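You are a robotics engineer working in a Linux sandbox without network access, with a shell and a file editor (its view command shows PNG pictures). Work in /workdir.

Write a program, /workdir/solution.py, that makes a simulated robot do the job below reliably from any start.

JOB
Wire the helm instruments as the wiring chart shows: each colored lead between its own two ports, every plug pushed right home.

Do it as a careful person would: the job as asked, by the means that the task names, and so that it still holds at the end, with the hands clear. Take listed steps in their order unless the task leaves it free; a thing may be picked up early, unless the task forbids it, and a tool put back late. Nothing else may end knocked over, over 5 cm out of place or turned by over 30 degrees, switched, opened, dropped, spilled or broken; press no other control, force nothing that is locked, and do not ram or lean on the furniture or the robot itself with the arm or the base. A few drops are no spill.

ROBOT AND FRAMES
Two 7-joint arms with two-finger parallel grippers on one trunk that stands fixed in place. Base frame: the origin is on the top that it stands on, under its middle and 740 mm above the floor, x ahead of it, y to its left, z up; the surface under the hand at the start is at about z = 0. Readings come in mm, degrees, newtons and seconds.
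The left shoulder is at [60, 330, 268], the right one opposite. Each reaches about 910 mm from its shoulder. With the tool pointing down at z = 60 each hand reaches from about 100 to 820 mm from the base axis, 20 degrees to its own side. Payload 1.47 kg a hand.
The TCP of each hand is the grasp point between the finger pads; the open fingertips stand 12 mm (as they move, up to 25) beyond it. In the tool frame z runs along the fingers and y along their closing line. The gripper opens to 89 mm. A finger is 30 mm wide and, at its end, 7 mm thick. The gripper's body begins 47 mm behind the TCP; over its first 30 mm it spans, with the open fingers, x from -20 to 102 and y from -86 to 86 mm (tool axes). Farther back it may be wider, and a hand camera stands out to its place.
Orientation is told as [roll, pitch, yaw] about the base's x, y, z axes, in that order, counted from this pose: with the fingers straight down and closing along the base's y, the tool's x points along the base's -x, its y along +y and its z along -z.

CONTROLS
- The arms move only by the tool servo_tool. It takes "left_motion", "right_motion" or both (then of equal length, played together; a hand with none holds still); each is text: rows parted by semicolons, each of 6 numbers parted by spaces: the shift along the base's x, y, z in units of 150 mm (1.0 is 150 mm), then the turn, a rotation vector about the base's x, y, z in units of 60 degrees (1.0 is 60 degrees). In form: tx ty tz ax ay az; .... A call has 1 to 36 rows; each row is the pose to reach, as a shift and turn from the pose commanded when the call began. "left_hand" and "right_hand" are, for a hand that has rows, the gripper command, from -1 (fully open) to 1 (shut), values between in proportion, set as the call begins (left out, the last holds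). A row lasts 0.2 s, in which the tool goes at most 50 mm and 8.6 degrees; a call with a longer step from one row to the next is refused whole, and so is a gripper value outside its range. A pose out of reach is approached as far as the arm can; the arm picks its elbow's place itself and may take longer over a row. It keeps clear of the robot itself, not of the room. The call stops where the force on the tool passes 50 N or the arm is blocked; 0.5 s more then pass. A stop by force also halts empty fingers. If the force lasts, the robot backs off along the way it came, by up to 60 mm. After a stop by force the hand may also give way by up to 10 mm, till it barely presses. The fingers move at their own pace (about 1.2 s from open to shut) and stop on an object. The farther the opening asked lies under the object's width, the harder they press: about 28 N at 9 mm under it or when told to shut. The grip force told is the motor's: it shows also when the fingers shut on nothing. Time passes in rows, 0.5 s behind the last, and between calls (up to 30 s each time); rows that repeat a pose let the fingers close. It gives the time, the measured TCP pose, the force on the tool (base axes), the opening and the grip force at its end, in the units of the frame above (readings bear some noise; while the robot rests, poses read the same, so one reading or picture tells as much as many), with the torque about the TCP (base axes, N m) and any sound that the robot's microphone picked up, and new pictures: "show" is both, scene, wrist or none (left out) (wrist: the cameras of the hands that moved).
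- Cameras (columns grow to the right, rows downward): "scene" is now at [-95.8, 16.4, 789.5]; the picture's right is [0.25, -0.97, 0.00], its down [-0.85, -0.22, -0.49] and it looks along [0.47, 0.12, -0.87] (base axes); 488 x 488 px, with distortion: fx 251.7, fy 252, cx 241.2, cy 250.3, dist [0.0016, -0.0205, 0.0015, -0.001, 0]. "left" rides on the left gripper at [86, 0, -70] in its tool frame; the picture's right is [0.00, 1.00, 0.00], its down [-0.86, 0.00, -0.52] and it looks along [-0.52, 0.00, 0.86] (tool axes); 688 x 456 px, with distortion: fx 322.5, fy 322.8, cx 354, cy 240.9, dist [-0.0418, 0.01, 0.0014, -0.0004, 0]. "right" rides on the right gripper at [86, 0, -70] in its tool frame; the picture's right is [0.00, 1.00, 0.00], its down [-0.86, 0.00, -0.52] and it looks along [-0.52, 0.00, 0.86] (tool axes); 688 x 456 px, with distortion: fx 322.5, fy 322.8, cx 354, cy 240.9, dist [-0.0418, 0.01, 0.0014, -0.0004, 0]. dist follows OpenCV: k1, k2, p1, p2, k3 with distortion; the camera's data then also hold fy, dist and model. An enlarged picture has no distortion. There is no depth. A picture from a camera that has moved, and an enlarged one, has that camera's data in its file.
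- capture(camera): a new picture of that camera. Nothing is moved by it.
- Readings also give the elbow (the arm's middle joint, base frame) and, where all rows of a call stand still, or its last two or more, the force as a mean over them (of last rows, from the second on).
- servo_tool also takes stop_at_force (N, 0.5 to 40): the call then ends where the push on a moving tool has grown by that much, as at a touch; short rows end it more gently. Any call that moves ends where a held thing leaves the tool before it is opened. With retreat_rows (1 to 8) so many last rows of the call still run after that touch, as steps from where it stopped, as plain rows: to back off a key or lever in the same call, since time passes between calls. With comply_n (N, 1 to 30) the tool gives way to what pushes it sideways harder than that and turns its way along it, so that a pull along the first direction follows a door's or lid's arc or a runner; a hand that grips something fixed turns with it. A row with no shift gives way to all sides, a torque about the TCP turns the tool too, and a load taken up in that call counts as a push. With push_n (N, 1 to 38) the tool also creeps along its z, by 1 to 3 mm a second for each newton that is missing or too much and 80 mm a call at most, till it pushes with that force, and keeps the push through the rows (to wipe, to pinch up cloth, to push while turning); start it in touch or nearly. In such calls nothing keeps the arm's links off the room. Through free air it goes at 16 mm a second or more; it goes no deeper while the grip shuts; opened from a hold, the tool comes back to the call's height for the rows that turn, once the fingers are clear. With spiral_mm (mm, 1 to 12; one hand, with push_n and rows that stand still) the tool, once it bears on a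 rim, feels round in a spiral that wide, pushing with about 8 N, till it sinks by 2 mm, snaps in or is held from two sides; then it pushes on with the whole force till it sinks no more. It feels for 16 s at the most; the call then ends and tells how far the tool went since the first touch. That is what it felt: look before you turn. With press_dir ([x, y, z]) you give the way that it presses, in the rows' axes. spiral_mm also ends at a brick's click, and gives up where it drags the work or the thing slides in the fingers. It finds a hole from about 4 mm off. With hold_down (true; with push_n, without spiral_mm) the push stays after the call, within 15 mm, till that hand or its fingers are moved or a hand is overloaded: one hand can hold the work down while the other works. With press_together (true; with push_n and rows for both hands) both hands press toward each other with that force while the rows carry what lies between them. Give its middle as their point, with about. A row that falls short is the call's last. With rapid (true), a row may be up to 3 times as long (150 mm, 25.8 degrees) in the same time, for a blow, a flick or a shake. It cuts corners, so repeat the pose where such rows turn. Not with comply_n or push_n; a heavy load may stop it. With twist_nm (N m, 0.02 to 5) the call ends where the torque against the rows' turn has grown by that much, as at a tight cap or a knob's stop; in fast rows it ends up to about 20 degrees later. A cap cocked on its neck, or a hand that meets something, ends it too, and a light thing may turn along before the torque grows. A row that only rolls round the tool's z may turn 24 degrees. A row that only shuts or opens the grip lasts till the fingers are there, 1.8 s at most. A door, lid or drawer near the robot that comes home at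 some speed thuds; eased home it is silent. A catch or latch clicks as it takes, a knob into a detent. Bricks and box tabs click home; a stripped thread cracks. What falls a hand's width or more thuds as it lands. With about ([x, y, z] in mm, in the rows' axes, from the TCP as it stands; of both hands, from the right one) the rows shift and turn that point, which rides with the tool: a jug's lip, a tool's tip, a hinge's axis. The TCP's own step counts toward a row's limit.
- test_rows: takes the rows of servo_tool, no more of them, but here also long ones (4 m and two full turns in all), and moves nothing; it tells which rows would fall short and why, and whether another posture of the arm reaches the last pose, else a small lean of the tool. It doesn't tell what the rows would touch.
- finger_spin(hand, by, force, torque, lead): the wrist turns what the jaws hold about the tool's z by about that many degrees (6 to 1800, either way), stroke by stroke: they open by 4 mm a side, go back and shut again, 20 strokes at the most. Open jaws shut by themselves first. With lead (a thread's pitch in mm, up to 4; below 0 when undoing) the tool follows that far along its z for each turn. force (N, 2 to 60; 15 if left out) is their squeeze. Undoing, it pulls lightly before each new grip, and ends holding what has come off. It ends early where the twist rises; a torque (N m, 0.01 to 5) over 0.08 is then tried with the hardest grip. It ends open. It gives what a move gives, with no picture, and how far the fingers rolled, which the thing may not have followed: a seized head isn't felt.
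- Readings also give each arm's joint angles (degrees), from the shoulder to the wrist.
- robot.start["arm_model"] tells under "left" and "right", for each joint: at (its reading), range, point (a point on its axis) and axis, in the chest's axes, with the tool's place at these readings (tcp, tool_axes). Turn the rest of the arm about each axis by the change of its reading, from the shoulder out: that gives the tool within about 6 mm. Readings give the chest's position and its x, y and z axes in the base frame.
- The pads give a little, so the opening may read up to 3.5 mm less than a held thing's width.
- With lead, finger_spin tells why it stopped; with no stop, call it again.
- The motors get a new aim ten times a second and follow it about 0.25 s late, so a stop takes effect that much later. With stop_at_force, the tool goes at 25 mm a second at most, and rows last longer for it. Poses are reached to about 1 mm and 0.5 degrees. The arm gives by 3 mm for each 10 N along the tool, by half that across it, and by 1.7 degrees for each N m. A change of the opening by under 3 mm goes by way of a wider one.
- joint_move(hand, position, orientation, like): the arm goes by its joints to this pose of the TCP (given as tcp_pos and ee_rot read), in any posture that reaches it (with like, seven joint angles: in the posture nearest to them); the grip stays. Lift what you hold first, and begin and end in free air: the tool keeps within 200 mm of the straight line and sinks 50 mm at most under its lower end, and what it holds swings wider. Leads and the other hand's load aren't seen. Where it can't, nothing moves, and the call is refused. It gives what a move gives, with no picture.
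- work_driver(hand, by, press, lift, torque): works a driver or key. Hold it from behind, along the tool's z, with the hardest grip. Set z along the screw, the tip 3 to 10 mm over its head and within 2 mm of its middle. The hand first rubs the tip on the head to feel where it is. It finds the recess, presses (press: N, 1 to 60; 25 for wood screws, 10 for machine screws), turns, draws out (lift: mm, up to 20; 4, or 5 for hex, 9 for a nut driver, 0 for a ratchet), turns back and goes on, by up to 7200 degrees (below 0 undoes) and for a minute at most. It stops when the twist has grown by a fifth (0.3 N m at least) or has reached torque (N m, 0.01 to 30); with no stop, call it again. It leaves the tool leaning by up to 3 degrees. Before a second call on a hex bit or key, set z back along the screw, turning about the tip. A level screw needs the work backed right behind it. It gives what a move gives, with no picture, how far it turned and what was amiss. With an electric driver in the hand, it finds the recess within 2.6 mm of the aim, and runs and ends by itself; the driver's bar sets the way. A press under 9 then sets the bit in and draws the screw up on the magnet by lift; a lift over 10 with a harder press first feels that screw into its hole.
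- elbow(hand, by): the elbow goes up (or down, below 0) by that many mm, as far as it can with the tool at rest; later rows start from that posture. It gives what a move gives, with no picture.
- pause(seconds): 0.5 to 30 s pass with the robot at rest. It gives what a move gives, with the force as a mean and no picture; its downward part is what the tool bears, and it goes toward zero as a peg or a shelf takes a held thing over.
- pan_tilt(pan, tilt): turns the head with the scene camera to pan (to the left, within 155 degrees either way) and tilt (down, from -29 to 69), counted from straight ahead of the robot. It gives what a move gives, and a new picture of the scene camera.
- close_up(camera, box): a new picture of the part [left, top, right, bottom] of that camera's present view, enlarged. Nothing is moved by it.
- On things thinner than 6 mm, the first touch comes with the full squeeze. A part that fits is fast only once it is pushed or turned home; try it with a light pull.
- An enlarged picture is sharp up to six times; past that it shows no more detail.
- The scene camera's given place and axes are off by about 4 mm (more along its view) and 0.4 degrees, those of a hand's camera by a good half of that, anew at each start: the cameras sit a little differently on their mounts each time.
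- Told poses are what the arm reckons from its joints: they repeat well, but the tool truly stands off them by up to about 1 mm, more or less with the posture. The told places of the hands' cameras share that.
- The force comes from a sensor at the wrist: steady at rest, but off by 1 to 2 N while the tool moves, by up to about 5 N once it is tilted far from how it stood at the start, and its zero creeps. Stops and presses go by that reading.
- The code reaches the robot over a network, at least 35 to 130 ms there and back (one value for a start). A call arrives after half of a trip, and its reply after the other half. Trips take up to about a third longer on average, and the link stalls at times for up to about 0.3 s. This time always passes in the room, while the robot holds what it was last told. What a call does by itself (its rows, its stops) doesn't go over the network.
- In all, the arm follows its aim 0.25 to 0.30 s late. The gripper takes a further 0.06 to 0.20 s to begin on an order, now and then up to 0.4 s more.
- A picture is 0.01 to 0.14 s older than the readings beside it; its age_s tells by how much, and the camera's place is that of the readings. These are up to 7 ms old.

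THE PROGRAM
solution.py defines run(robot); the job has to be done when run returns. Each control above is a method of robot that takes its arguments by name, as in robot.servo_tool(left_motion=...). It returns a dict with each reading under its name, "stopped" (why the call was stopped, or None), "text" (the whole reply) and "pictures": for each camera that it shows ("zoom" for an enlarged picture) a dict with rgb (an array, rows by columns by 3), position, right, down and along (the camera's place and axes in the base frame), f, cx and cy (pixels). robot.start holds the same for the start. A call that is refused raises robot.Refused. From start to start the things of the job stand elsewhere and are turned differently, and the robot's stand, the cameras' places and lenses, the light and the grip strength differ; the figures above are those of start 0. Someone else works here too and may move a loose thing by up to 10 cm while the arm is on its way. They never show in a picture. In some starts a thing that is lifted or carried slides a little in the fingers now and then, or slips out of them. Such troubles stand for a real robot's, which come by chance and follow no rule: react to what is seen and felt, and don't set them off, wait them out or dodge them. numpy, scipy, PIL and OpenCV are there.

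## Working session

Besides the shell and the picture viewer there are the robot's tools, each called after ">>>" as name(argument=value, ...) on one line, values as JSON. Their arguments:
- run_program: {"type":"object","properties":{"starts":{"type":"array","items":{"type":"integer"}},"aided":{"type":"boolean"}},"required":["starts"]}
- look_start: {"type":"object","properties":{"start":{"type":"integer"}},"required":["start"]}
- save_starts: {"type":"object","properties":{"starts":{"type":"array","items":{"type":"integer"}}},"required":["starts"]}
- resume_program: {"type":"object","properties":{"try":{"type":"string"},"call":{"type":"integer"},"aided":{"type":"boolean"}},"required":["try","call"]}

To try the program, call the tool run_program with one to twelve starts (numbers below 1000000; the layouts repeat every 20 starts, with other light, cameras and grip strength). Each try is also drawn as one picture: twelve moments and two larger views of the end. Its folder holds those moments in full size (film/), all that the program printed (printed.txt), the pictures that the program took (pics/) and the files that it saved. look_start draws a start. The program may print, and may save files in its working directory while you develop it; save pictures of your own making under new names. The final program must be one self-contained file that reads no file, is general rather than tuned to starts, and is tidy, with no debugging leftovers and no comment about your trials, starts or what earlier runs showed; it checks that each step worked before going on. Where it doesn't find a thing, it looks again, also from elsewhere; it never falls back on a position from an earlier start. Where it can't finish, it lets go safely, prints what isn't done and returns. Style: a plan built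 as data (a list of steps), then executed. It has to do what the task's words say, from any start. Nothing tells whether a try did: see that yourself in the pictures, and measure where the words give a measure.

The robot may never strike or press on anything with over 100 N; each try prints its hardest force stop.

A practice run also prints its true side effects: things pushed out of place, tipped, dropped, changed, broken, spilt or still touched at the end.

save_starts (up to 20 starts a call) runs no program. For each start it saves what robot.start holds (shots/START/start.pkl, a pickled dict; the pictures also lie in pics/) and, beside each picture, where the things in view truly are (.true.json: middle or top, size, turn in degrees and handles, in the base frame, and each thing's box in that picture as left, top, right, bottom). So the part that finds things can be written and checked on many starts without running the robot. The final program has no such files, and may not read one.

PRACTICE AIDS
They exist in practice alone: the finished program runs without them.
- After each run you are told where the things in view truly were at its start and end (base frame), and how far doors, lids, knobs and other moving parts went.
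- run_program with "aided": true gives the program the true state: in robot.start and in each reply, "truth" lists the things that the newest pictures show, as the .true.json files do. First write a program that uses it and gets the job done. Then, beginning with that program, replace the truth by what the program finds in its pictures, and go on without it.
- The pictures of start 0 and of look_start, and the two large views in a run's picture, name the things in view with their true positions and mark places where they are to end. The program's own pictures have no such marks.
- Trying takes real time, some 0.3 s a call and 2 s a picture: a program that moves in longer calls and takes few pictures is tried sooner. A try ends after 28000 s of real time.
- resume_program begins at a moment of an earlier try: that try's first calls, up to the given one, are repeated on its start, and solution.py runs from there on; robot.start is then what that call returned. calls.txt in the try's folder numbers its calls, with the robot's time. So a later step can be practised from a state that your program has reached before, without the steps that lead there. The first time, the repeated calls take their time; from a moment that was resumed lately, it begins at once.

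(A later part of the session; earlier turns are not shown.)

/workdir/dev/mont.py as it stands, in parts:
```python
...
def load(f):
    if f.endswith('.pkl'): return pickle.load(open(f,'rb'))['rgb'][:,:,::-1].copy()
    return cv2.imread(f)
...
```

```bash
cd /workdir && cat src/b_view.py src/e_plugs.py
```

```text
# ---------------------------------------------------------------- pictures

class View:
    """A white-balanced picture together with its camera."""

    def __init__(self, picture, shift=0.0, white=1.0):
        self.rgb = (picture["rgb"] / np.asarray(white)).astype(np.float32)
        self.grey = cv2.GaussianBlur(self.rgb.mean(2), (0, 0), 0.7)
        self.size = np.array(self.rgb.shape[1::-1])
        self.origin = np.asarray(picture["position"], float) + shift
        self.axes = np.array([picture[k] for k in ("right", "down", "along")], float)
        self.focal = np.array([picture["f"], picture.get("fy", picture["f"])])
        self.centre = np.array([picture["cx"], picture["cy"]])
        self.dist = np.asarray(picture.get("dist", np.zeros(5)), float)
        self.tints = {}

    def project(self, points):
        local = (np.asarray(points, float) - self.origin) @ self.axes.T
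        flat = np.clip(local[..., :2] / np.maximum(local[..., 2:], 1.0), -3.0, 3.0)
        x, y = flat[..., 0], flat[..., 1]
        k1, k2, p1, p2, k3 = self.dist
        r2 = x * x + y * y
        radial = 1 + r2 * (k1 + r2 * (k2 + r2 * k3))
        bent = np.stack([x * radial + 2 * p1 * x * y + p2 * (r2 + 2 * x * x),
                         y * radial + 2 * p2 * x * y + p1 * (r2 + 2 * y * y)], -1)
        return bent * self.focal + self.centre

    def sees(self, points, margin=0.0):
        pixels = self.project(points)
        return ((pixels >= margin) & (pixels <= self.size - 1 - margin)).all(-1)

    def read(self, image, points):
        """The values of one of its images at points in space; 0 where they are out of sight."""
        return np.nan_to_num(sample(image, self.project(points)))

    def pixels_per_mm(self, point):
        return self.focal[0] / ((point - self.origin) @ self.axes[2])

    def tint(self, colour):
        """How much each pixel looks like that colour of lead, from 0 to 1."""
        if colour not in self.tints:
            smooth = cv2.GaussianBlur(self.rgb, (0, 0), 0.8)
            hue, _, value = cv2.split(cv2.cvtColor(smooth, cv2.COLOR_RGB2HSV))
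            chroma = value - smooth.min(2)
            width, least = (12.0, 0.45) if colour in ("red", "yellow") else (35.0, 0.33)
            near = np.clip(1.5 - np.abs(wrap(hue - HUES[colour])) / width, 0, 1)
            tint = near * np.clip(0.5 + (chroma / (value + 8.0) - least) / 0.4, 0, 1)
            full = ndimage.maximum_filter(tint * chroma, 7) + 1.0
            self.tints[colour] = tint * np.clip(chroma / (0.8 * full), 0, 1)
        return self.tints[colour]


def sample(image, pixels):
    """Interpolated values of an image; NaN outside it."""
    return ndimage.map_coordinates(image, [pixels[..., 1], pixels[..., 0]], order=1,
                                   cval=np.nan, prefilter=False)


def outward(pixels):
    """The outward normals of a closed convex outline."""
    normals = (np.roll(pixels, 1, 0) - np.roll(pixels, -1, 0))[:, ::-1] * [1, -1]
    normals *= np.sign(normals[0] @ (pixels[0] - pixels.mean(0)))
    return normals / np.linalg.norm(normals, axis=1)[:, None]


def falling_edges(image, pixels, normals, reach):
    """How far along each normal the image falls most steeply, and by how much."""
    steps = np.arange(-np.ceil(reach) - 3, np.ceil(reach) + 3.1, 0.5)
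    lines = sample(image, pixels[:, None] + normals[:, None] * steps[:, None])
    fall = np.nan_to_num(-ndimage.gaussian_filter1d(lines, 2.0, axis=1, order=1, mode="nearest"))
    weighted = fall * (1 - 0.5 * (steps / steps[-1]) ** 2)
    best = 1 + weighted[:, 1:-1].argmax(1)
    before, peak, after = (fall[np.arange(len(best)), best + k] for k in (-1, 0, 1))
    between = np.clip(0.5 * (after - before) / np.maximum(2 * peak - before - after, 1e-9), -1, 1)
    return steps[best] + 0.5 * between, 8.0 * peak


def fit_outline(image, outline, place, start, spread, reaches, contrast, expected=None):
    """Move a model until its outline lies on falling edges of the image.

    outline(state) gives model points and their outward normals in the picture, and
    place(state, points) their pixels. spread is how far the state may lie from the expected.
    Gives the state and the share of the outline that found an edge.
    """
    state, spread = np.array(start, float), np.asarray(spread, float)
    expected = state.copy() if expected is None else np.asarray(expected, float)
    for reach in reaches:
        points, normals = outline(state)
        pixels = place(state, points)
        offsets, falls = falling_edges(image, pixels, normals, reach)
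        slopes = np.stack([((place(state + nudge, points) - pixels) * normals).sum(1) / 0.01
                           for nudge in 0.01 * np.eye(len(state))], 1)
        trust = np.clip(falls / contrast - 0.5, 0, 1)
        change = np.zeros(len(state))
        for tolerance in np.geomspace(reach, max(0.7, reach / 6), 6):
            weights = 0.1 * trust / (1 + ((offsets - slopes @ change) / tolerance) ** 2) ** 2
            change = np.linalg.solve((slopes.T * weights) @ slopes + np.diag(spread ** -2),
                                     (slopes.T * weights) @ offsets
                                     + (expected - state) / spread ** 2)
        state += change
    found = (falls > contrast) & (np.abs(offsets - slopes @ change) < max(1.5, reach / 2))
    return state, float(found.mean())


def best_fit(fits):
    """The best of some fits that come in order of likelihood; a nearly perfect one ends the search."""
    best = None, -1.0
    for fit in fits:
        if fit[1] > best[1] + 0.05:
            best = fit
        if best[1] > 0.85:
            break
    return best


def white_of(view):
    """The camera's colour cast, from the brightest part of a picture of the room."""
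    pixels = view.rgb.reshape(-1, 3)
    pixels = pixels[pixels.max(1) < 250]
    light = pixels.sum(1)
    white = np.median(pixels[light >= np.percentile(light, 75)], 0)
    return white / white.mean()


def finger_edges():
    """Points on the outline of the open fingertips, and a point just outside each."""
    half = FULL_GAP / 2
    edges = [([-9.0, half, -11.0], [9.0, half, -11.0], -Y),
             ([14.5, half, -5.0], [14.5, half, 20.0], -Y),
             ([-13.6, half + 2.5, -12.0], [-13.6, half + 6.0, -12.0], -Z)]
    points = np.vstack([np.linspace(a, b, 12) for a, b, _ in edges])
    outside = points + np.repeat([out for _, _, out in edges], 12, 0)
    along = points + np.repeat([np.subtract(b, a) / 20 for a, b, _ in edges], 12, 0)
    return [np.vstack([p, p * [1, -1, 1]]) for p in (points, outside, along)]


def camera_shift(view, position, rotation):
    """How far the camera sits off its told place (hand frame), by where it sees the fingers."""
    points, outside, along = finger_edges()

    def place(shift, model):
        return view.project(position + rotation.apply(model - shift))

    def outline(shift):
        pixels = place(shift, points)
        normals = (place(shift, along) - pixels)[:, ::-1] * [1, -1]
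        normals *= np.sign((normals * (place(shift, outside) - pixels)).sum(1))[:, None]
        return points, normals / np.linalg.norm(normals, axis=1)[:, None]

    scale = view.pixels_per_mm(position)
    return fit_outline(-view.grey / np.median(view.grey), outline, place, np.zeros(3), [3.0] * 3,
                       np.array([6, 3, 1.5, 0.7]) * scale, 0.1)


# ---------------------------------------------------------------- plugs and cables

@dataclass
class Spot:
    """A plug or a piece of cable on the table, and the way it points."""
    colour: str
    centre: np.ndarray
    yaw: float
    likeness: float = 0.0

    def at(self, points):
        """Points of its own frame in the base frame."""
        return self.centre + np.asarray(points, float) @ turn(self.yaw).as_matrix().T


def body_corners(kind):
    """Points whose hull is the coloured body of a plug, with its bevelled edges."""
    rim = circle(PLUG_RADIUS, count=24)
    if kind == "box":
        rim = circle(2.0, count=12)
        rim += np.sign(rim.round(6)) * [0, BODY_WIDTH[kind] / 2 - 2.0, PLUG_RADIUS - 2.0]
    return np.vstack([(1 - cut / PLUG_RADIUS) * rim + end * (BODY_HALF - BEVEL + cut) * X
                      for end in (-1, 1) for cut in (0.0, BEVEL)])


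def fit_body(view, colour, kind, pose, start, spread, reach, held=False, expected=None):
    """Fit the outline of a plug's body; pose(state) gives its centre and rotation."""
    corners = body_corners(kind)
    scale = view.pixels_per_mm(pose(np.asarray(start, float))[0])

    def place(state, points):
        centre, rotation = pose(state)
        return view.project(centre + rotation.apply(points))

    def outline(state):
        hull = cv2.convexHull(place(state, corners).astype(np.float32), returnPoints=False)[:, 0]
        hull = corners[np.r_[hull, hull[0]]]
        run = np.r_[0, np.linalg.norm(np.diff(place(state, hull), axis=0), axis=1).cumsum()]
        stops = np.linspace(0, run[-1], 90, endpoint=False)
        points = np.stack([np.interp(stops, run, hull[:, k]) for k in range(3)], 1)
        pixels = place(state, points)
        boot = place(state, np.outer(np.arange(BODY_HALF, 2 * BODY_HALF), -X))
        shown = cKDTree(boot).query(pixels)[0] > BOOT_RADIUS * scale
        if not held:
            return points[shown], outward(pixels)[shown]

        # The pads mirror the body's sides, so the two ends of the boot stand in for them.
        shown &= (np.abs(points[:, 1]) < PLUG_RADIUS - 1.0) | (points[:, 0] < 2.0 - BODY_HALF)
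        parts = [(points[shown], outward(pixels)[shown])]
        for back, radius, sign in ((0.0, BOOT_RADIUS, -1.0), (BOOT_LENGTH, CABLE_RADIUS, 1.0)):
            rim = circle(radius, count=24) - (BODY_HALF + back) * X
            parts.append((rim[1:12], sign * outward(place(state, rim))[1:12]))
        return [np.vstack(part) for part in zip(*parts)]

    reaches = np.maximum(np.geomspace(reach, 0.6, 5) * scale, 1.5)
    return fit_outline(view.tint(colour), outline, place, start, spread, reaches, 0.25, expected)


def plug_likeness(view, colour, centres, yaw):
    """How much each place looks like a coloured body with a dark boot and a cable, up to 2."""
    def levels(image, xs, ys):
        points = turn(yaw).apply(grid(xs, ys, [0]).reshape(-1, 3))
        return view.read(image, centres[:, None] + points).reshape(-1, len(xs), len(ys))

    tint = view.tint(colour)
    body = levels(tint, [-12, -8, -4, 0, 4, 8, 12], [-6, 0, 6]).min(2).mean(1)
    beside = np.maximum(*(levels(tint, [-20, -10, 0, 10, 20], [19 * side, 25 * side]).mean((1, 2))
                          for side in (-1, 1)))
    ends = levels(tint, [-22, 24], [-6, 0, 6]).mean((1, 2))
    cable = levels(tint, [-29, -33, -37, -41], [-3, -1.5, 0, 1.5, 3]).max(2).mean(1)
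    boot = levels(view.grey, [-21, -19], [0]).mean((1, 2))
    ground = levels(view.grey, [-24, 24], [-12, 12]).mean((1, 2))
    tail = 0.5 * cable + np.clip(1 - boot / (ground + 1), 0, 0.5)
    return body - beside - ends + tail * (body > 0.35)


def find_plugs(view, colour, kind, middle, extent):
    """The plugs of one colour that lie within an extent (x, y) of a place on the table."""
    xs, ys = (np.arange(middle[k] - extent[k], middle[k] + extent[k], 2.0) for k in (0, 1))
    places = grid(xs, ys, [PLUG_RADIUS])[:, :, 0]
    top = view.read(view.tint(colour), places)
    centres = places[(ndimage.uniform_filter(top, 7) > 0.55) & (ndimage.uniform_filter(top, 25) < 0.55)]
    if not len(centres):
        return []
    yaws = np.arange(-180, 180, 7.5)
    scores = np.stack([plug_likeness(view, colour, centres, yaw) for yaw in yaws], 1)
    plugs = []
    while scores.max() > 0.7:
        index, angle = np.unravel_index(scores.argmax(), scores.shape)
        state, _ = fit_body(view, colour, kind, lambda s: (at_height(s, PLUG_RADIUS), turn(s[2])),
                            [*centres[index, :2], yaws[angle]], [3.0, 3.0, 5.0], 3.0)
        plug = Spot(colour, at_height(state, PLUG_RADIUS), wrap(state[2]), scores.max())
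        scores[np.linalg.norm(centres - centres[index], axis=1) < 15.0] = 0
        if all(distance(plug.centre, other.centre) > 14 for other in plugs):
            plugs.append(plug)
    return plugs


def refind_plug(view, plug, kind):
    """A known plug in a close picture, also where it rests on a lead; None if it is not there."""
    near = [other for other in find_plugs(view, plug.colour, kind, plug.centre, [45, 45])
            if abs(wrap(other.yaw - plug.yaw)) < 25.0 and distance(other.centre, plug.centre) < 35.0]
    if not near:
        return None
    flat = min(near, key=lambda other: distance(other.centre, plug.centre))
    rising = (view.origin - flat.centre) / (view.origin - flat.centre)[2]

    def pose(state):
        return flat.centre + at_height(state, 0.0) + state[2] * rising, turn(*state[3:])

    state, share = best_fit(
        fit_body(view, plug.colour, kind, pose, [0, 0, rise, flat.yaw, pitch], [3, 3, 10, 5, 8], 3.0)
        for pitch, rise in product((0, 15, -15), (0, 10, 20, 32)))
    return Spot(plug.colour, pose(state)[0], state[3]) if share > 0.7 and state[2] > 6.0 else flat


def fit_held(view, colour, kind, position, rotation, expected):
    """Place (x, y, z) and pitch of the plug in a hand that stands at this pose."""
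    def pose(state):
        return position + rotation.apply(state[:3]), rotation * turn(0.0, state[3])

    return best_fit(
        fit_body(view, colour, kind, pose, expected + [0, 0, -lower, pitch], [1.5, 1.0, 2.0, 4.0], 3.0,
                 held=True, expected=expected + [0, 0, 0, pitch])
        for pitch, lower in product((0, 9, -9, 18, -18, 28), (0, 3, -3, 7)))


def stand_out(view, colour, port, yaw):
    """How far the plug in a port stands out from the face; None if there is none."""
    centre, share = best_fit(
        fit_ring(view, port.centre + ahead * heading(yaw), yaw, [2, 1, 0.05], 0.8, part=slice(25))
        for ahead in (0.0, -1.5, 1.5))
    if share < 0.6:
        centre = port.centre
    nearer = (view.origin - centre) / distance(view.origin, centre)

    def pose(state):
        out, aside, closer, skew, pitch = state
        rotation = turn(yaw + skew, pitch)
        return centre + closer * nearer + rotation.apply([-BODY_HALF - out, aside, 0.0]), rotation

    state, share = best_fit(
        fit_body(view, colour, port.kind, pose, [out, 0, 0, skew, 0], [5, 1, 3, 2, 1], 2.0, held=True)
        for skew, out in product((0, 6, -6), (0, 2, -2, 5, 8, 11)))
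    if share > 0.45:
        return state[0]

    # A plug that is there but cannot be measured counts as not home.
    body = centre + turn(yaw).apply(grid(np.arange(-24, -10), [-2, 0, 2], [4]).reshape(-1, 3))
    return 2.0 * HOME_WITHIN if view.read(view.tint(colour), body).mean() > 0.6 else None


def trace_cable(view, plug, length=260.0, stride=10.0):
    """The visible pieces of the cable behind a plug, each with its distance along the lead."""
    start = BODY_HALF + BOOT_LENGTH
    point, yaw = at_height(plug.at(-start * X), 6.0), plug.yaw
    own = view.tint(plug.colour)
    track = np.max([own, *(0.35 * view.tint(colour) for colour in others(plug.colour))], axis=0)
    bends, pieces = np.arange(-36, 37, 2), []
    for along in np.arange(start + stride, start + length, stride):
        ways = np.array([heading(yaw + bend) for bend in bends])
        rays = point - ways[:, None] * np.arange(3.0, 22.0)[:, None]
        scores = ndimage.gaussian_filter1d(view.read(track, rays).mean(1), 2.0)
        if scores.max() < 0.2:
            break
        yaw += bends[scores.argmax()]
        point = point - stride * heading(yaw)
        if view.read(own, point[None])[0] > 0.3:
            pieces.append((along, Spot(plug.colour, point, yaw)))
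    return pieces


def refind_cable(view, piece):
    """The middle of a known piece of cable in a close picture; None if it is not there."""
    asides = np.arange(-15.0, 15.1, 0.5)
    strip = view.read(view.tint(piece.colour), piece.at(grid(np.arange(-12, 13), asides, [0])))
    strip = ndimage.gaussian_filter1d(strip.mean((0, 2)), 3.0)
    return piece.at(asides[strip.argmax()] * Y) if strip.max() > 0.3 else None


def patches(mask):
    """Numbers for the connected parts of a mask that have the size of a piece of lead."""
    labels, _ = ndimage.label(mask, np.ones((3, 3)))
    sizes = np.bincount(labels.ravel())[labels]
    return labels * ((sizes > 40) & (sizes < 5000))


def leads_over(view, colour):
    """The colours of the leads that lie across this one, and so cut its picture into pieces."""
    lead = view.tint(colour) > 0.25
    pieces = patches(lead & ~ndimage.maximum_filter(ndimage.minimum_filter(lead, 9), 17))
    over = set()
    for other in others(colour):
        solid = (view.tint(other) > 0.6) & (patches(view.tint(other) > 0.25) > 0)
        touching = pieces * ndimage.maximum_filter(solid, 9)
        lowest = ndimage.minimum_filter(np.where(touching, touching, pieces.max()), 71)
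        if (ndimage.maximum_filter(touching, 71) > lowest).any():
            over.add(other)
    return over


def occupied(views, colours, points):
    """Whether a lead of one of these colours shows at some of the points in every view."""
    points = points.reshape(-1, 3)
    for colour in colours:
        levels = np.fmin.reduce([sample(view.tint(colour), view.project(points)) for view in views])
        if (levels > 0.5).sum() >= 4:
            return True
    return False


def others(colour):
    return [other for other in HUES if other != colour]


def plug_covered(views, plug):
    """Whether another lead passes over a plug."""
    above = grid(np.arange(-20, 26, 2), np.arange(-8, 9, 2), np.arange(6, 44, 2))
    return occupied(views, others(plug.colour), plug.at(above))


def plug_flanked(views, plug, heights):
    """Whether a lead runs where the fingers go; the heights count from the plug's axis."""
    beside = np.arange(13, 27, 2)
    return occupied(views, HUES, plug.at(grid(np.arange(-22, 10, 2), np.r_[-beside, beside], heights)))


def cable_crowded(views, piece, heights=np.arange(-4.0, 44.0, 2.0)):
    """Whether anything but this piece of cable would come between or under the fingers."""
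    xs, beside = np.arange(-18.0, 19.0, 2.0), np.arange(10.0, 23.0, 2.0)
    return (occupied(views, [piece.colour], piece.at(grid(xs, np.r_[-beside, beside], [0])))
            or occupied(views, others(piece.colour),
                        piece.at(grid(xs, np.arange(-22.0, 23.0, 2.0), heights))))
```

```bash
cd /workdir && cat src/c_ports.py src/d_chart.py; cat dev/recorder.py dev/build.sh dev/lint.py; ls runs | tail -14
```

```text
# ---------------------------------------------------------------- ports and chart

@dataclass
class Port:
    centre: np.ndarray
    kind: str
    clarity: float


def circle(radius, yaw=0.0, count=48):
    """An upright circle round the origin that faces along a heading."""
    angles = np.linspace(0, 2 * np.pi, count, endpoint=False)
    return radius * (np.outer(np.cos(angles), heading(yaw + 90)) + np.outer(np.sin(angles), Z))


def fit_ring(view, guess, yaw, spread, reach, part=slice(None)):
    """Centre of the dark disc in the light ring round a port, and the share of it seen."""
    rim = circle(DISC_RADIUS, yaw)
    level = np.median(view.read(view.grey, guess + 0.8 * rim[part])) + 10.0

    def place(centre, points):
        return view.project(centre + points)

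    def outline(centre):
        return rim[part], outward(place(centre, rim))[part]

    reaches = np.maximum(np.geomspace(reach, 0.5, 4) * view.pixels_per_mm(guess), 1.5)
    return fit_outline(-view.grey / level, outline, place, guess, spread, reaches, 0.08,
                       expected=at_height(guess, PORT_HEIGHT))


def ringness(view, centres, yaw=0.0):
    """How evenly a dark disc gives way to a light ring all round each centre, from 0 to 1."""
    rims = np.stack([circle(DISC_RADIUS + out, yaw, 14) for out in (-1.5, 0.5, 2.5)])
    levels = view.read(view.grey, centres[:, None, None] + rims)
    steps = np.diff(np.log(levels + 8.0), axis=1)
    steps = (steps / (np.linalg.norm(steps, axis=1, keepdims=True) + 0.08)).mean(-1)
    return np.linalg.norm(steps, axis=1) * (steps[:, 0] > 0)


def refind_port(view, port, yaw):
    """The centre of a known port in a close picture, and the share of its ring seen."""
    steps = np.arange(-8.0, 8.1, 0.5)
    centres = at_height(port.centre, PORT_HEIGHT) + grid(steps, steps, [0]).reshape(-1, 3)
    return fit_ring(view, centres[ringness(view, centres, yaw).argmax()], yaw, [4.0, 4.0, 0.7], 1.2)


def find_ports(view):
    """The empty ports that a picture shows."""
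    centres = grid(np.arange(400, 600, 1.25), view.origin[1] + np.arange(-450, 450),
                   [PORT_HEIGHT])[:, :, 0]
    score, seen = np.zeros(centres.shape[:2]), view.sees(centres, 12)
    score[seen] = ringness(view, centres[seen])
    ports = []
    for guess in centres[(score > 0.55) & (score == ndimage.maximum_filter(score, 25))]:
        centre, share = fit_ring(view, guess, 0.0, [8.0, 8.0, 0.05], 1.0)
        ends, poles = grid([0], [-5, -4.5, 4.5, 5], [-2, 0, 2]), grid([0], [-2, 0, 2], [-8, 8])
        hole, end, disc = (np.median(sample(view.grey, view.project(centre + spots)))
                           for spots in (circle(1.0), ends, poles))
        if share > 0.8:
            kind = "box" if abs(end - hole) < abs(end - disc) else "barrel"
            ports.append(Port(centre, kind, share / np.linalg.norm(centre - view.origin)))
    return ports


class Panel:
    """The row of ports, from left to right, and the upright plane of their faces."""

    def __init__(self, sightings):
        places = np.array([port.centre for port in sightings])
        lines = [np.abs((places - place) @ heading(yaw)) < 10.0
                 for place in places for yaw in range(-20, 21)]
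        in_row = [port for port, on in zip(sightings, max(lines, key=np.sum)) if on]
        self.ports = []
        for port in sorted(in_row, key=lambda port: -port.clarity):
            if all(np.linalg.norm(port.centre - other.centre) > 25.0 for other in self.ports):
                self.ports.append(port)
        self.ports.sort(key=lambda port: -port.centre[1])
        places = np.array([port.centre for port in self.ports])
        self.middle = places.mean(0)
        along = np.linalg.svd((places - self.middle)[:, :2])[2][0]
        self.yaw = yaw_of(along * np.sign(along[1])) - 90.0
        self.inward, self.leftward = heading(self.yaw), heading(self.yaw + 90.0)

    def room(self, points):
        """How far points lie in front of the faces."""
        return (self.middle - points) @ self.inward


def line_tops(tint):
    """Where thin lines end upward in an upright image, as (row, column)."""
    line = tint > 0.4
    line &= ~ndimage.maximum_filter(ndimage.minimum_filter(line, 13), 19)
    line = ndimage.binary_opening(ndimage.maximum_filter(line, (1, 7)), np.ones((18, 1)))
    labels, count = ndimage.label(line)
    legs = [np.argwhere(labels == label + 1) for label in range(count)]
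    return [leg[leg[:, 0] < leg[:, 0].min() + 4].mean(0) for leg in legs]


def read_chart(view):
    """The numbers of the two dots that each colour joins, and how many dots there are."""
    ahead = grid([450], np.arange(480, -480, -1), np.arange(150, -200, -1))[0].swapaxes(0, 1)
    pixels = view.project(view.origin + ahead)
    tops = [(colour, top) for colour in HUES
            for top in line_tops(np.nan_to_num(sample(view.tint(colour), pixels)))]
    level = [[(colour, top) for colour, top in tops if abs((top - anchor) @ [1, slope]) < 3.5]
             for _, anchor in tops for slope in np.arange(-0.06, 0.061, 0.005)]
    ends = max(level, key=len, default=[])
    if len(ends) < 2:
        return {}, 0
    joined = np.array([top for _, top in ends])

    # A dot that no line joins is a dark round spot in line with the others.
    columns = np.arange(ahead.shape[1])
    rows = np.polyval(np.polyfit(joined[:, 1], joined[:, 0], 1), columns) + np.arange(-5, 1)[:, None]
    light = ndimage.gaussian_filter(sample(view.grey, pixels), 2.0)
    strip = sample(light, np.stack(np.broadcast_arrays(columns, rows), -1)).min(0)
    paper = np.minimum(*(np.roll(ndimage.maximum_filter(strip, 7), by) for by in (-10, 10)))
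    spots = columns[(strip < 0.55 * paper) & (strip == ndimage.minimum_filter(strip, 15))]
    pitch = np.median(np.diff(np.sort(joined[:, 1])))
    dots = list(joined[:, 1])
    for spot in sorted(spots, key=lambda spot: np.abs(joined[:, 1] - spot).min()):
        if 0.4 * pitch < np.abs(np.subtract(dots, spot)).min() < 1.5 * pitch:
            dots.append(spot)
    dots.sort()
    wiring = {colour: sorted(dots.index(top[1]) for hue, top in ends if hue == colour)
              for colour in HUES}
    return {colour: pair for colour, pair in wiring.items() if len(pair) == 2}, len(dots)




# ======== dev only
import pickle as _pk, traceback as _tb, time as _time
np.set_printoptions(precision=1, suppress=True, linewidth=250)
_LOG, _CALLS, _ST = [], [], dict(t=0, truth=None)
def _log(*a): _LOG.append('%3d %5.0f ' % (len(_CALLS), _ST['t']) + ' '.join(str(x) for x in a))
def _f(x):
    if isinstance(x, Spot): return f'{x.colour[0]}({x.centre[0]:.0f},{x.centre[1]:.0f}/{x.yaw:.0f})'
    if isinstance(x, Step): return f'<{x.colour}{x.number}>'
    if isinstance(x, Hand): return x.side
    if isinstance(x, Port): return f'P{x.centre}'
    if isinstance(x, (View, Helm, Rotation)) or callable(x): return ''
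    if isinstance(x, (float, np.floating)): return '%.2f' % x
    if isinstance(x, (list, tuple)): return '(' + ' '.join(_f(v) for v in x) + ')'
    return str(x)
class _Proxy:
    def __init__(s, r): s.r = r; s.start = r.start; s.Refused = r.Refused
    def __getattr__(s, n):
        def call(**k):
            try: rep = getattr(s.r, n)(**k)
            except s.Refused as e:
                _CALLS.append((n, k, str(e))); _log('REFUSED', n, e); raise
            _CALLS.append((n, k, _lite(rep))); _ST['t'] = rep.get('t', _ST['t'])
            if rep.get('pictures') and rep.get('truth'): _ST['truth'] = rep['truth']
            if rep.get('stopped'): _log('  stopped:', rep['stopped'][:110])
            if rep.get('heard') and 'snap' not in str(rep['heard']): _log('  heard:', rep['heard'])
            if n == 'test_rows' and 'every row is in reach' not in rep: _log('  test:', rep['text'][:130].replace('\n', ' '))
            return rep
        return call
def _lite(rep):
    rep = dict(rep)
    rep['pictures'] = {c: dict(p, rgb=cv2.imencode('.png', p['rgb'], [cv2.IMWRITE_PNG_COMPRESSION, 1])[1]) for c, p in (rep.get('pictures') or {}).items()}
    return rep
def _wrap(owner, name, after=None, before=False):
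    fn = owner[name] if isinstance(owner, dict) else getattr(owner, name)
    def w(*a, **k):
        if before: _log(name, *[_f(x) for x in a])
        try: r = fn(*a, **k)
        except Trouble as e:
            if name in ('plug_in', 'set_aside', 'make_sure', 'let_go'): _log('TROUBLE', name, *[_f(x) for x in a], e)
            raise
        if after: 
            t = after(r, *a, **k)
            if t is not None: _log(' ', name, t)
        return r
    if isinstance(owner, dict): owner[name] = w
    else: setattr(owner, name, w)
def _true(colour, near):
    T = [t for t in _ST['truth'] or [] if t['name'] == colour + ' plug']
    if not T: return None
    return min(T, key=lambda t: distance(t['centre'], near))
def _held(r, view, colour, kind, p, R, exp):
    t = _true(colour, p)
    return f"{_f(r)} exp {exp}" + (f" true {R.inv().apply(t['centre'] - p) - [2 * (kind == 'box'), 0, 0]} tilt {t.get('tilt')} {t['size']}" if t else '')
def _out(r, view, colour, port, yaw):
    t = _true(colour, port.centre)
    return f"{colour} {_f(r)} port {port.centre}" + (f" true {t['centre']}" if t else '')
G = globals()
_wrap(G, 'fit_held', _held); _wrap(G, 'stand_out', _out)
for _n in ('camera_shift', 'read_chart'): _wrap(G, _n, lambda r, *a, **k: _f(r))
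_wrap(G, 'refind_port', lambda r, v, g, y: f'{_f(r)} from {g.centre}')
_wrap(G, 'refind_plug', lambda r, *a: f'{_f(r)} {r and r.centre[2]}')
_wrap(Helm, 'study_ports', lambda r, h: f'yaw {h.panel.yaw:.1f} {h.panel.middle}')
_wrap(Helm, 'survey', lambda r, h, *a: f'{len(h.views)} views ' + ' '.join(f'{s.number}:{_f(p[0])}={h.bother(s):.1f}' for s, p in h.loose.items()) + ' ' + ' '.join(f'{o[0]}/{c[0]}' for c in h.over for o in h.over[c] if c not in h.wired()))
for _n in ('plug_in', 'set_aside', 'drag'): _wrap(Helm, _n, before=True)
for _n in ('make_sure', 'let_go'): _wrap(Helm, _n)
for _n in ('choose_hand',): _wrap(Helm, _n, lambda r, *a, **k: _f(r))
_wrap(Helm, 'is_covered', lambda r, *a, **k: 'covered' if r else None)
_wrap(Helm, 'is_hooked', lambda r, *a, **k: r); Helm.is_hooked = staticmethod(Helm.is_hooked)
_wrap(Helm, 'pick', lambda r, h, *a: f'{_f(r)} gaps {[x.gap for x in h.hands]}')
_wrap(Helm, 'push', lambda r, h, hand, **k: f"{r} {k} {hand.position} F {hand.readings[hand.side + '_contact_force']} gap {hand.gap}")
_run = run
def run(robot, save=True):
    t0 = _time.process_time()
    try: _run(_Proxy(robot))
    except Exception: _log(_tb.format_exc()); print(_tb.format_exc().splitlines()[-1])
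    if save:
        open('log.txt', 'w').write('\n'.join(_LOG) + '\n'); _pk.dump((_lite(robot.start), _CALLS), open('rec.pkl', 'wb'))
    print('t %.0f cpu %.0f troubles %d' % (_ST['t'], _time.process_time() - t0, sum('TROUBLE' in l for l in _LOG)))
#!/bin/bash
# dev/build.sh [final]
cd /workdir; cat src/[a-y]*.py > solution.py
[ "$1" = final ] || cat dev/recorder.py >> solution.py
python3 dev/lint.py && wc -l solution.py
import sys,dis,builtins,types,re
sys.dont_write_bytecode=True
src=open('solution.py').read();code=compile(src,'solution.py','exec');sys.path.insert(0,'.');import solution
def walk(c):
    for i in dis.get_instructions(c):
        if i.opname=='LOAD_GLOBAL' and not hasattr(solution,i.argval) and not hasattr(builtins,i.argval): print('UNDEFINED',i.argval,c.co_name)
    for k in c.co_consts:
        if isinstance(k,types.CodeType): walk(k)
walk(code)
main=src.split('# ======== dev only')[0]
for n in set(re.findall(r'self\.(\w+)',main)):
    if not re.search(rf'def {n}\b|self\.{n}\b[\w., ]* [+]?= |^    {n}: ',main,re.M): print('NO ATTR',n)
for n in set(re.findall(r'def (\w+)',main))|set(re.findall(r'\b[A-Z_]{3,}\b',main)):
    if len(re.findall(rf'\b{n}\b',main))<2 and n not in('run','TCP','__str__'): print('UNUSED',n)
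014_start38
014_start39
015_start41
015_start42
015_start43
015_start46
015_start48
015_start50
015_start51
015_start52
015_start54
015_start55
015_start57
015_start58
```

```bash
cd /workdir && cat runs/015_start58/log.txt | cut -c1-210 | grep -v -E 'fit_held|refind_port|stand_out|camera_shift|read_chart' | head -110; cat dev/top.py dev/t_plan.py dev/pics.py
```

```text
 15    14   study_ports yaw 0.4 [483.  -42.6  42. ]
 19    19   survey 2 views 0:b(347,185/22)=1.5 2:b(394,70/22)=2.4 1:g(382,411/15)=10.1 4:g(412,290/16)=7.0 5:r(340,-221/-30)=26.3 8:r(281,-328/-30)=27.7 6:y(352,-43/0)=28.4 9:y(325,-172/7)=27.0 y/r r/y
 19    19 set_aside  <green4> {'blue'}
 20    19   choose_hand (left 16.21)
 22    24   refind_plug g(410,289/12) 8.0
 26    32   pick [  8.2  -0.  -19.7   0. ] gaps [17.2, 88.7]
 33    40   survey 2 views 0:b(345,184/23)=0.0 2:b(394,70/23)=0.9 1:g(383,410/7)=10.9 4:g(273,282/-15)=8.0 5:r(340,-221/-30)=26.3 8:r(281,-328/-30)=27.7 6:y(352,-43/0)=28.4 9:y(325,-172/7)=27.0 y/r r/y
 33    40 plug_in  <blue0>
 34    40   choose_hand (left 22.56)
 36    45   refind_plug b(346,185/23) 8.0
 41    53   pick [  8.    0.  -20.1   0. ] gaps [17.2, 88.7]
 47    62   push True {'comply_n': 2.0} [459.9 334.7  61.5] F [-19.8, 0.3, 3.3] gap 16.8
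 69   100   survey 8 views 2:b(396,81/-39)=-12.0 1:g(383,409/0)=7.6 4:g(273,282/-15)=6.5 5:r(340,-221/-30)=25.5 8:r(281,-328/-30)=26.7 6:y(351,-44/0)=28.4 9:y(325,-172/7)=27.0 y/r r/y
 69   100 plug_in  <blue2>
 71   102   choose_hand (left -38.91)
 73   105   refind_plug b(396,81/-42) 8.0
 78   113   pick [  7.5   0.  -20.1   0. ] gaps [17.2, 88.7]
 84   122   push True {'comply_n': 2.0} [460.5  89.6  61.5] F [-19.2, 1.1, 3.5] gap 16.8
 93   130   survey 2 views 1:g(383,409/1)=7.9 4:g(273,282/-15)=5.0 5:r(340,-221/-30)=26.3 8:r(281,-328/-30)=27.7 6:y(351,-44/7)=29.2 9:y(325,-172/1)=28.0 y/r r/y
 93   130 plug_in  <green4>
 95   133   choose_hand (left -15.09)
 97   136   refind_plug g(274,281/-14) 8.0
103   146   pick [  8.5  -0.  -19.6   0. ] gaps [16.8, 88.7]
110   158   push True {'comply_n': 2.0} [459.1 -20.2  61.5] F [-20.2, 3.0, 3.3] gap 16.8
119   168   survey 2 views 1:g(295,265/75)=-11.0 5:r(340,-221/-30)=26.3 8:r(281,-328/-30)=27.7 6:y(352,-43/7)=28.4 9:y(325,-173/7)=27.0 y/r r/y
119   168 plug_in  <green1>
120   168   choose_hand (left 74.80)
122   172   refind_plug g(295,267/75) 8.0
129   182   is_hooked False
129   182   pick [  7.8   0.  -22.4   0. ] gaps [16.8, 88.7]
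135   192   push True {'comply_n': 2.0} [459.6 199.8  64. ] F [-19.7, 0.1, 4.1] gap 16.8
143   200   survey 2 views 5:r(340,-220/-30)=26.3 8:r(281,-328/-31)=27.7 6:y(352,-43/7)=29.2 9:y(325,-172/1)=28.0 y/r r/y
143   200 set_aside  <yellow9> {'blue', 'green', 'red'}
145   203   choose_hand (right 0.89)
147   205   refind_plug y(325,-173/4) 8.0
152   213   is_hooked False
152   213   pick [  7.8   0.  -18.9   0. ] gaps [88.7, 16.0]
160   223   survey 2 views 5:r(292,-184/-31)=24.8 8:r(257,-304/-35)=25.9 6:y(305,-54/-15)=28.1 9:y(220,-115/8)=26.5 y/r r/y
160   223 plug_in  <red5>
162   226   choose_hand (right -30.83)
164   228   refind_plug r(293,-185/-32) 8.0
169   236   pick [  7.5   0.  -20.    0. ] gaps [88.7, 16.0]
175   245   push True {'comply_n': 2.0} [461.9 -79.6  61.5] F [-19.2, 0.2, 1.5] gap 16.0
184   254   survey 2 views 8:r(260,-306/-74)=12.0 6:y(306,-50/-24)=28.0 9:y(357,-56/15)=25.8 y/r r/y
184   254 plug_in  <red8>
185   254   choose_hand (right -73.85)
187   258   refind_plug r(260,-307/-73) 8.0
191   265   pick [  7.7   0.  -20.4   0. ] gaps [88.7, 16.0]
197   275   push True {'comply_n': 2.0} [ 461.9 -267.3   61.6] F [-18.6, -0.2, 0.6] gap 16.0
205   282   survey 2 views 6:y(321,-42/-1)=8.9 9:y(349,-67/52)=1.8 r/y
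205   282 plug_in  <yellow9>
205   282 drag  <yellow9> {'blue', 'green', 'red'}
207   285   choose_hand (right 49.88)
214   296   stopped: stopped in row 2 (right hand): the force on the tool changed by as much as was asked; the commanded pose now l
220   303   survey 2 views 6:y(323,-39/0)=9.7 9:y(346,-73/53)=2.8 r/y
220   303 plug_in  <yellow9>
220   303 drag  <yellow9> {'blue', 'green', 'red'}
222   305   choose_hand (right 50.56)
230   317   stopped: stopped in row 2 (right hand): the force on the tool changed by as much as was asked; the commanded pose now l
236   323   survey 2 views 6:y(324,-39/7)=10.5 9:y(345,-76/53)=3.8 r/y
236   323 plug_in  <yellow9>
236   323 drag  <yellow9> {'blue', 'green', 'red'}
238   326   choose_hand (right 50.57)
245   337   stopped: stopped in row 2 (right hand): the force on the tool changed by as much as was asked; the commanded pose now l
251   344   survey 2 views 6:y(324,-39/7)=11.3 9:y(345,-78/53)=4.8 r/y
251   344 plug_in  <yellow9>
253   346   choose_hand (right 52.64)
255   348   refind_plug y(344,-79/52) 8.0
260   356   is_hooked False
260   356   pick [  8.1  -0.  -22.1   0. ] gaps [88.7, 16.0]
262   360   heard: pop
266   366   push True {'comply_n': 2.0} [ 461.6 -345.4   63. ] F [-19.8, -0.9, 1.7] gap 16.0
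275   375   survey 2 views 6:y(320,-56/68)=-12.0 r/y
275   375 plug_in  <yellow6>
277   378   choose_hand (left 67.69)
279   381   refind_plug y(319,-58/65) 8.0
284   390   pick [  8.2   0.  -20.    0. ] gaps [16.0, 88.4]
290   398   push True {'comply_n': 2.0} [ 460.2 -163.1   61.6] F [-18.5, 1.2, 1.3] gap 15.6
319   442   push False {'comply_n': 2.0} [463.3 -79.5  62.7] F [-18.2, 0.2, -0.4] gap 16.0
328   450 TROUBLE make_sure  <red8> the plug came out of its port
337   465   push False {'comply_n': 2.0} [ 463.2 -345.1   62.1] F [-20.0, -0.1, -0.3] gap 16.0
345   473   survey 2 views 8:r(366,-417/-70)=-10.0 y/r
345   473 plug_in  <red8>
345   473 drag  <red8> {'yellow', 'blue', 'green'}
346   473   choose_hand (right -69.90)
359   495   survey 2 views 8:r(304,-405/-96)=-10.0 y/r
359   495 plug_in  <red8>
359   495 drag  <red8> {'yellow', 'blue', 'green'}
360   495   test: right hand would fall short: row 1, 2, 3 (row 1: joint 2, 7 at its end (1 is at the shoulder); short by 61.0 mm and 21.0 degrees; 
361   495   choose_hand (right -90.05)
373   517   survey 2 views 8:r(305,-361/-90)=-9.0 y/r
373   517 plug_in  <red8>
373   517 drag  <red8> {'yellow', 'blue', 'green'}
374   517   choose_hand (right -84.49)
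379   527   stopped: stopped in row 10 (right hand): the force on the tool changed by as much as was asked; the commanded pose now 
388   544   survey 2 views 8:r(211,-273/-114)=-8.0 y/r
388   544 plug_in  <red8>
388   544 drag  <red8> {'yellow', 'blue', 'green'}
390   548   choose_hand (right -71.52)
418   592   survey 8 views  y/r
441   624   push False {'comply_n': 2.0} [463.3 -80.   62.2] F [-20.2, -1.2, 1.7] gap 16.0
466   656   survey 8 views  y/r
# python3 dev/top.py cols scale run:call,call... : top-down mosaics of the surveys that end at these calls ('all' = every survey)
exec(open('dev/common.py').read())
ims=[]
for a in sys.argv[3:]:
    r,cs=a.split(':');rec=REC(r)
    S=[int(l.split()[0]) for l in open(f'runs/{r}/log.txt') if ' survey ' in l]
    for c in (S if cs=='all' else S[:int(cs[1:])] if cs[0]=='n' else map(int,cs.split(','))):
        ks=[k for k in range(c,0,-1) if rec[1][k-1][0]=='capture'];k=next(k for k in ks if k-1 in ks)
        P=grid(np.arange(540,60,-1.),np.arange(560,-560,-1.),[8])[:,:,0];out=[]
        for j in (k-1,k):
            v=RV(rec,j);px=v.project(P).astype(np.float32);out.append(cv2.remap(bgr(v),px[...,0],px[...,1],1))
        im=np.where((P[...,1]>0)[...,None],out[0],out[1]);im=(255*(im/255.)**.75).astype(np.uint8).copy()
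        cv2.putText(im,f'{r} {k}',(4,30),0,1.1,(0,255,255),2);ims.append(im)
mont(ims,'tmp/m.png',int(sys.argv[1]),False,float(sys.argv[2]))
# python3 dev/t_plan.py cols scale run:call,... : what the planner would do at these surveys
exec(open('dev/common.py').read())
import re
K=dict(blue='box',green='box',red='barrel',yellow='barrel');OFF=np.array([0,-135,-245,-300,-355,-415,-498,-550,-602,-680.])
def helm(r,rec,c):
    Lg=open(f'runs/{r}/log.txt').read().splitlines()
    y=float(re.findall(r'-?\d+\.?\d*',next(l for l in Lg if 'study_ports' in l))[-2])
    h=Helm.__new__(Helm);h.panel=Panel([Port(np.array([480,y+o-OFF.mean(),42.]),'box' if i<5 else 'barrel',1) for i,o in enumerate(OFF)])
    h.wiring=dict(blue=[0,2],green=[1,4],red=[5,8],yellow=[6,9]);h.make_plan()
    l=next(l for l in Lg if ' survey ' in l and int(l.split()[0])==c);n=int(l.split()[3])
    ks=[k for k in range(c,0,-1) if rec[1][k-1][0]=='capture'][:n][::-1];h.views=[RV(rec,k) for k in ks]
    for s in h.plan:s.inserted=f' {s.number}:' not in l
    h.over={c:set.union(*(leads_over(v,c) for v in h.views[:2])) for c in K};h.assign_plugs([s for s in h.plan if not s.inserted]);return h
if __name__=='__main__':
  ims=[]
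  for a in sys.argv[3:]:
    r,cs=a.split(':');rec=REC(r)
    for c in map(int,cs.split(',')):
        h=helm(r,rec,c);P=grid(np.arange(540,60,-1.),np.arange(560,-560,-1.),[8])[:,:,0];out=[]
        for v in h.views[:2]:px=v.project(P).astype(np.float32);out.append(cv2.remap(bgr(v),px[...,0],px[...,1],1))
        im=(255*(np.where((P[...,1]>0)[...,None],*out)/255.)**.75).astype(np.uint8).copy();q=lambda p:(int(560-p[1]),int(540-p[0]))
        t0=time.process_time();s=min(h.loose,key=h.bother);loops=h.wired()|{s.colour}
        b=next((o for o in sorted(h.in_the_way(s),key=h.hindrance) if h.waiting_place(o,loops)),None);t=b or s
        if b:cv2.arrowedLine(im,q(h.loose[b][0].centre),q(h.waiting_place(b,loops).centre),(255,0,255),3)
        elif not h.is_trapped(s,s.port.centre):cv2.arrowedLine(im,q(h.loose[s][0].centre),q(s.port.centre),(255,255,255),2,tipLength=.04)
        p=min(h.pulls(t,loops if b else h.wired()),key=first,default=None)
        if p:cv2.arrowedLine(im,q(p[1].centre),q(p[1].centre+p[2]),(255,255,0),3)
        cv2.putText(im,f'{r[9:]}:{c} {s.colour}{s.number} {p and round(p[0])} {time.process_time()-t0:.1f}s '+' '.join(f'{o[0]}/{c[0]}' for c in K for o in h.over[c] if c not in h.wired()),(4,34),0,1.2,(0,255,255),3);ims.append(im)
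  mont(ims,'tmp/m.png',int(sys.argv[1]),False,float(sys.argv[2]))
# python3 dev/pics.py cols scale run:call,call,... [run:...]   (call numbers as in log.txt; nearest picture at or before)
import sys,pickle,cv2,numpy as np
sys.path.insert(0,'dev');from mont import mont
ims=[]
for a in sys.argv[3:]:
    r,cs=a.split(':');st,calls=pickle.load(open(f'runs/{r}/rec.pkl','rb'))
    for c in cs.split(','):
        k=int(c)
        while not(isinstance(calls[k-1][2],dict) and calls[k-1][2]['pictures']):k-=1
        for n,p in calls[k-1][2]['pictures'].items():
            im=cv2.imdecode(p['rgb'],1)[::-1,::-1,::-1].copy();im=(255*(im/255.)**.75).astype(np.uint8)
            cv2.putText(im,f'{r} {k} {calls[k-1][1]["camera"]}',(4,22),0,0.8,(0,255,255),2);ims.append(im)
mont(ims,'tmp/m.png',int(sys.argv[1]),False,float(sys.argv[2]))
```

```bash
cd /workdir && cp -r src tmp/src_015 && python3 dev/top.py 4 0.55 015_start58:all; ls tmp/m.png
```

```text
tmp/m.png
```

```bash
cd /workdir && python3 dev/pics.py 3 0.9 015_start58:143,160,184,205,209,251; python3 - <<'E'
import pickle
st,calls=pickle.load(open('/workdir/runs/015_start58/rec.pkl','rb'))
for k in list(range(208,216))+list(range(259,264)):
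    n,a,r=calls[k-1]
    print(k,n,r.get('right_tcp_pos'),r.get('right_finger_gap'),r.get('right_contact_force'),r.get('heard'))
E
```

```text
208 servo_tool [314.4, -109.0, 99.9] 88.7 [-0.2, 0.0, 0.0] None
209 close_up None None None None
210 servo_tool [313.6, -108.3, 71.6] 24.5 [0.0, 0.3, 0.3] None
211 servo_tool [312.5, -108.6, 26.3] 24.5 [0.3, 0.0, 0.5] None
212 servo_tool [313.7, -108.5, 26.5] 6.5 [0.3, 0.0, 0.4] None
213 servo_tool [312.8, -108.6, 31.4] 6.5 [0.2, 0.2, 0.0] None
214 servo_tool [307.2, -110.8, 32.9] 6.5 [2.2, 0.2, 0.9] None
215 servo_tool [305.9, -111.1, 32.0] 23.6 [0.1, 0.0, -0.1] None
259 servo_tool [338.4, -85.4, 50.3] 16.0 [-0.2, 0.0, -0.1] None
260 close_up None None None None
261 servo_tool [338.6, -85.6, 92.5] 16.0 [0.0, 0.0, -0.3] None
262 servo_tool [327.2, -346.6, 91.1] 16.0 [0.3, 0.8, -0.1] pop
263 servo_tool [397.7, -346.5, 79.4] 16.0 [-0.6, 0.1, -0.2] None
```

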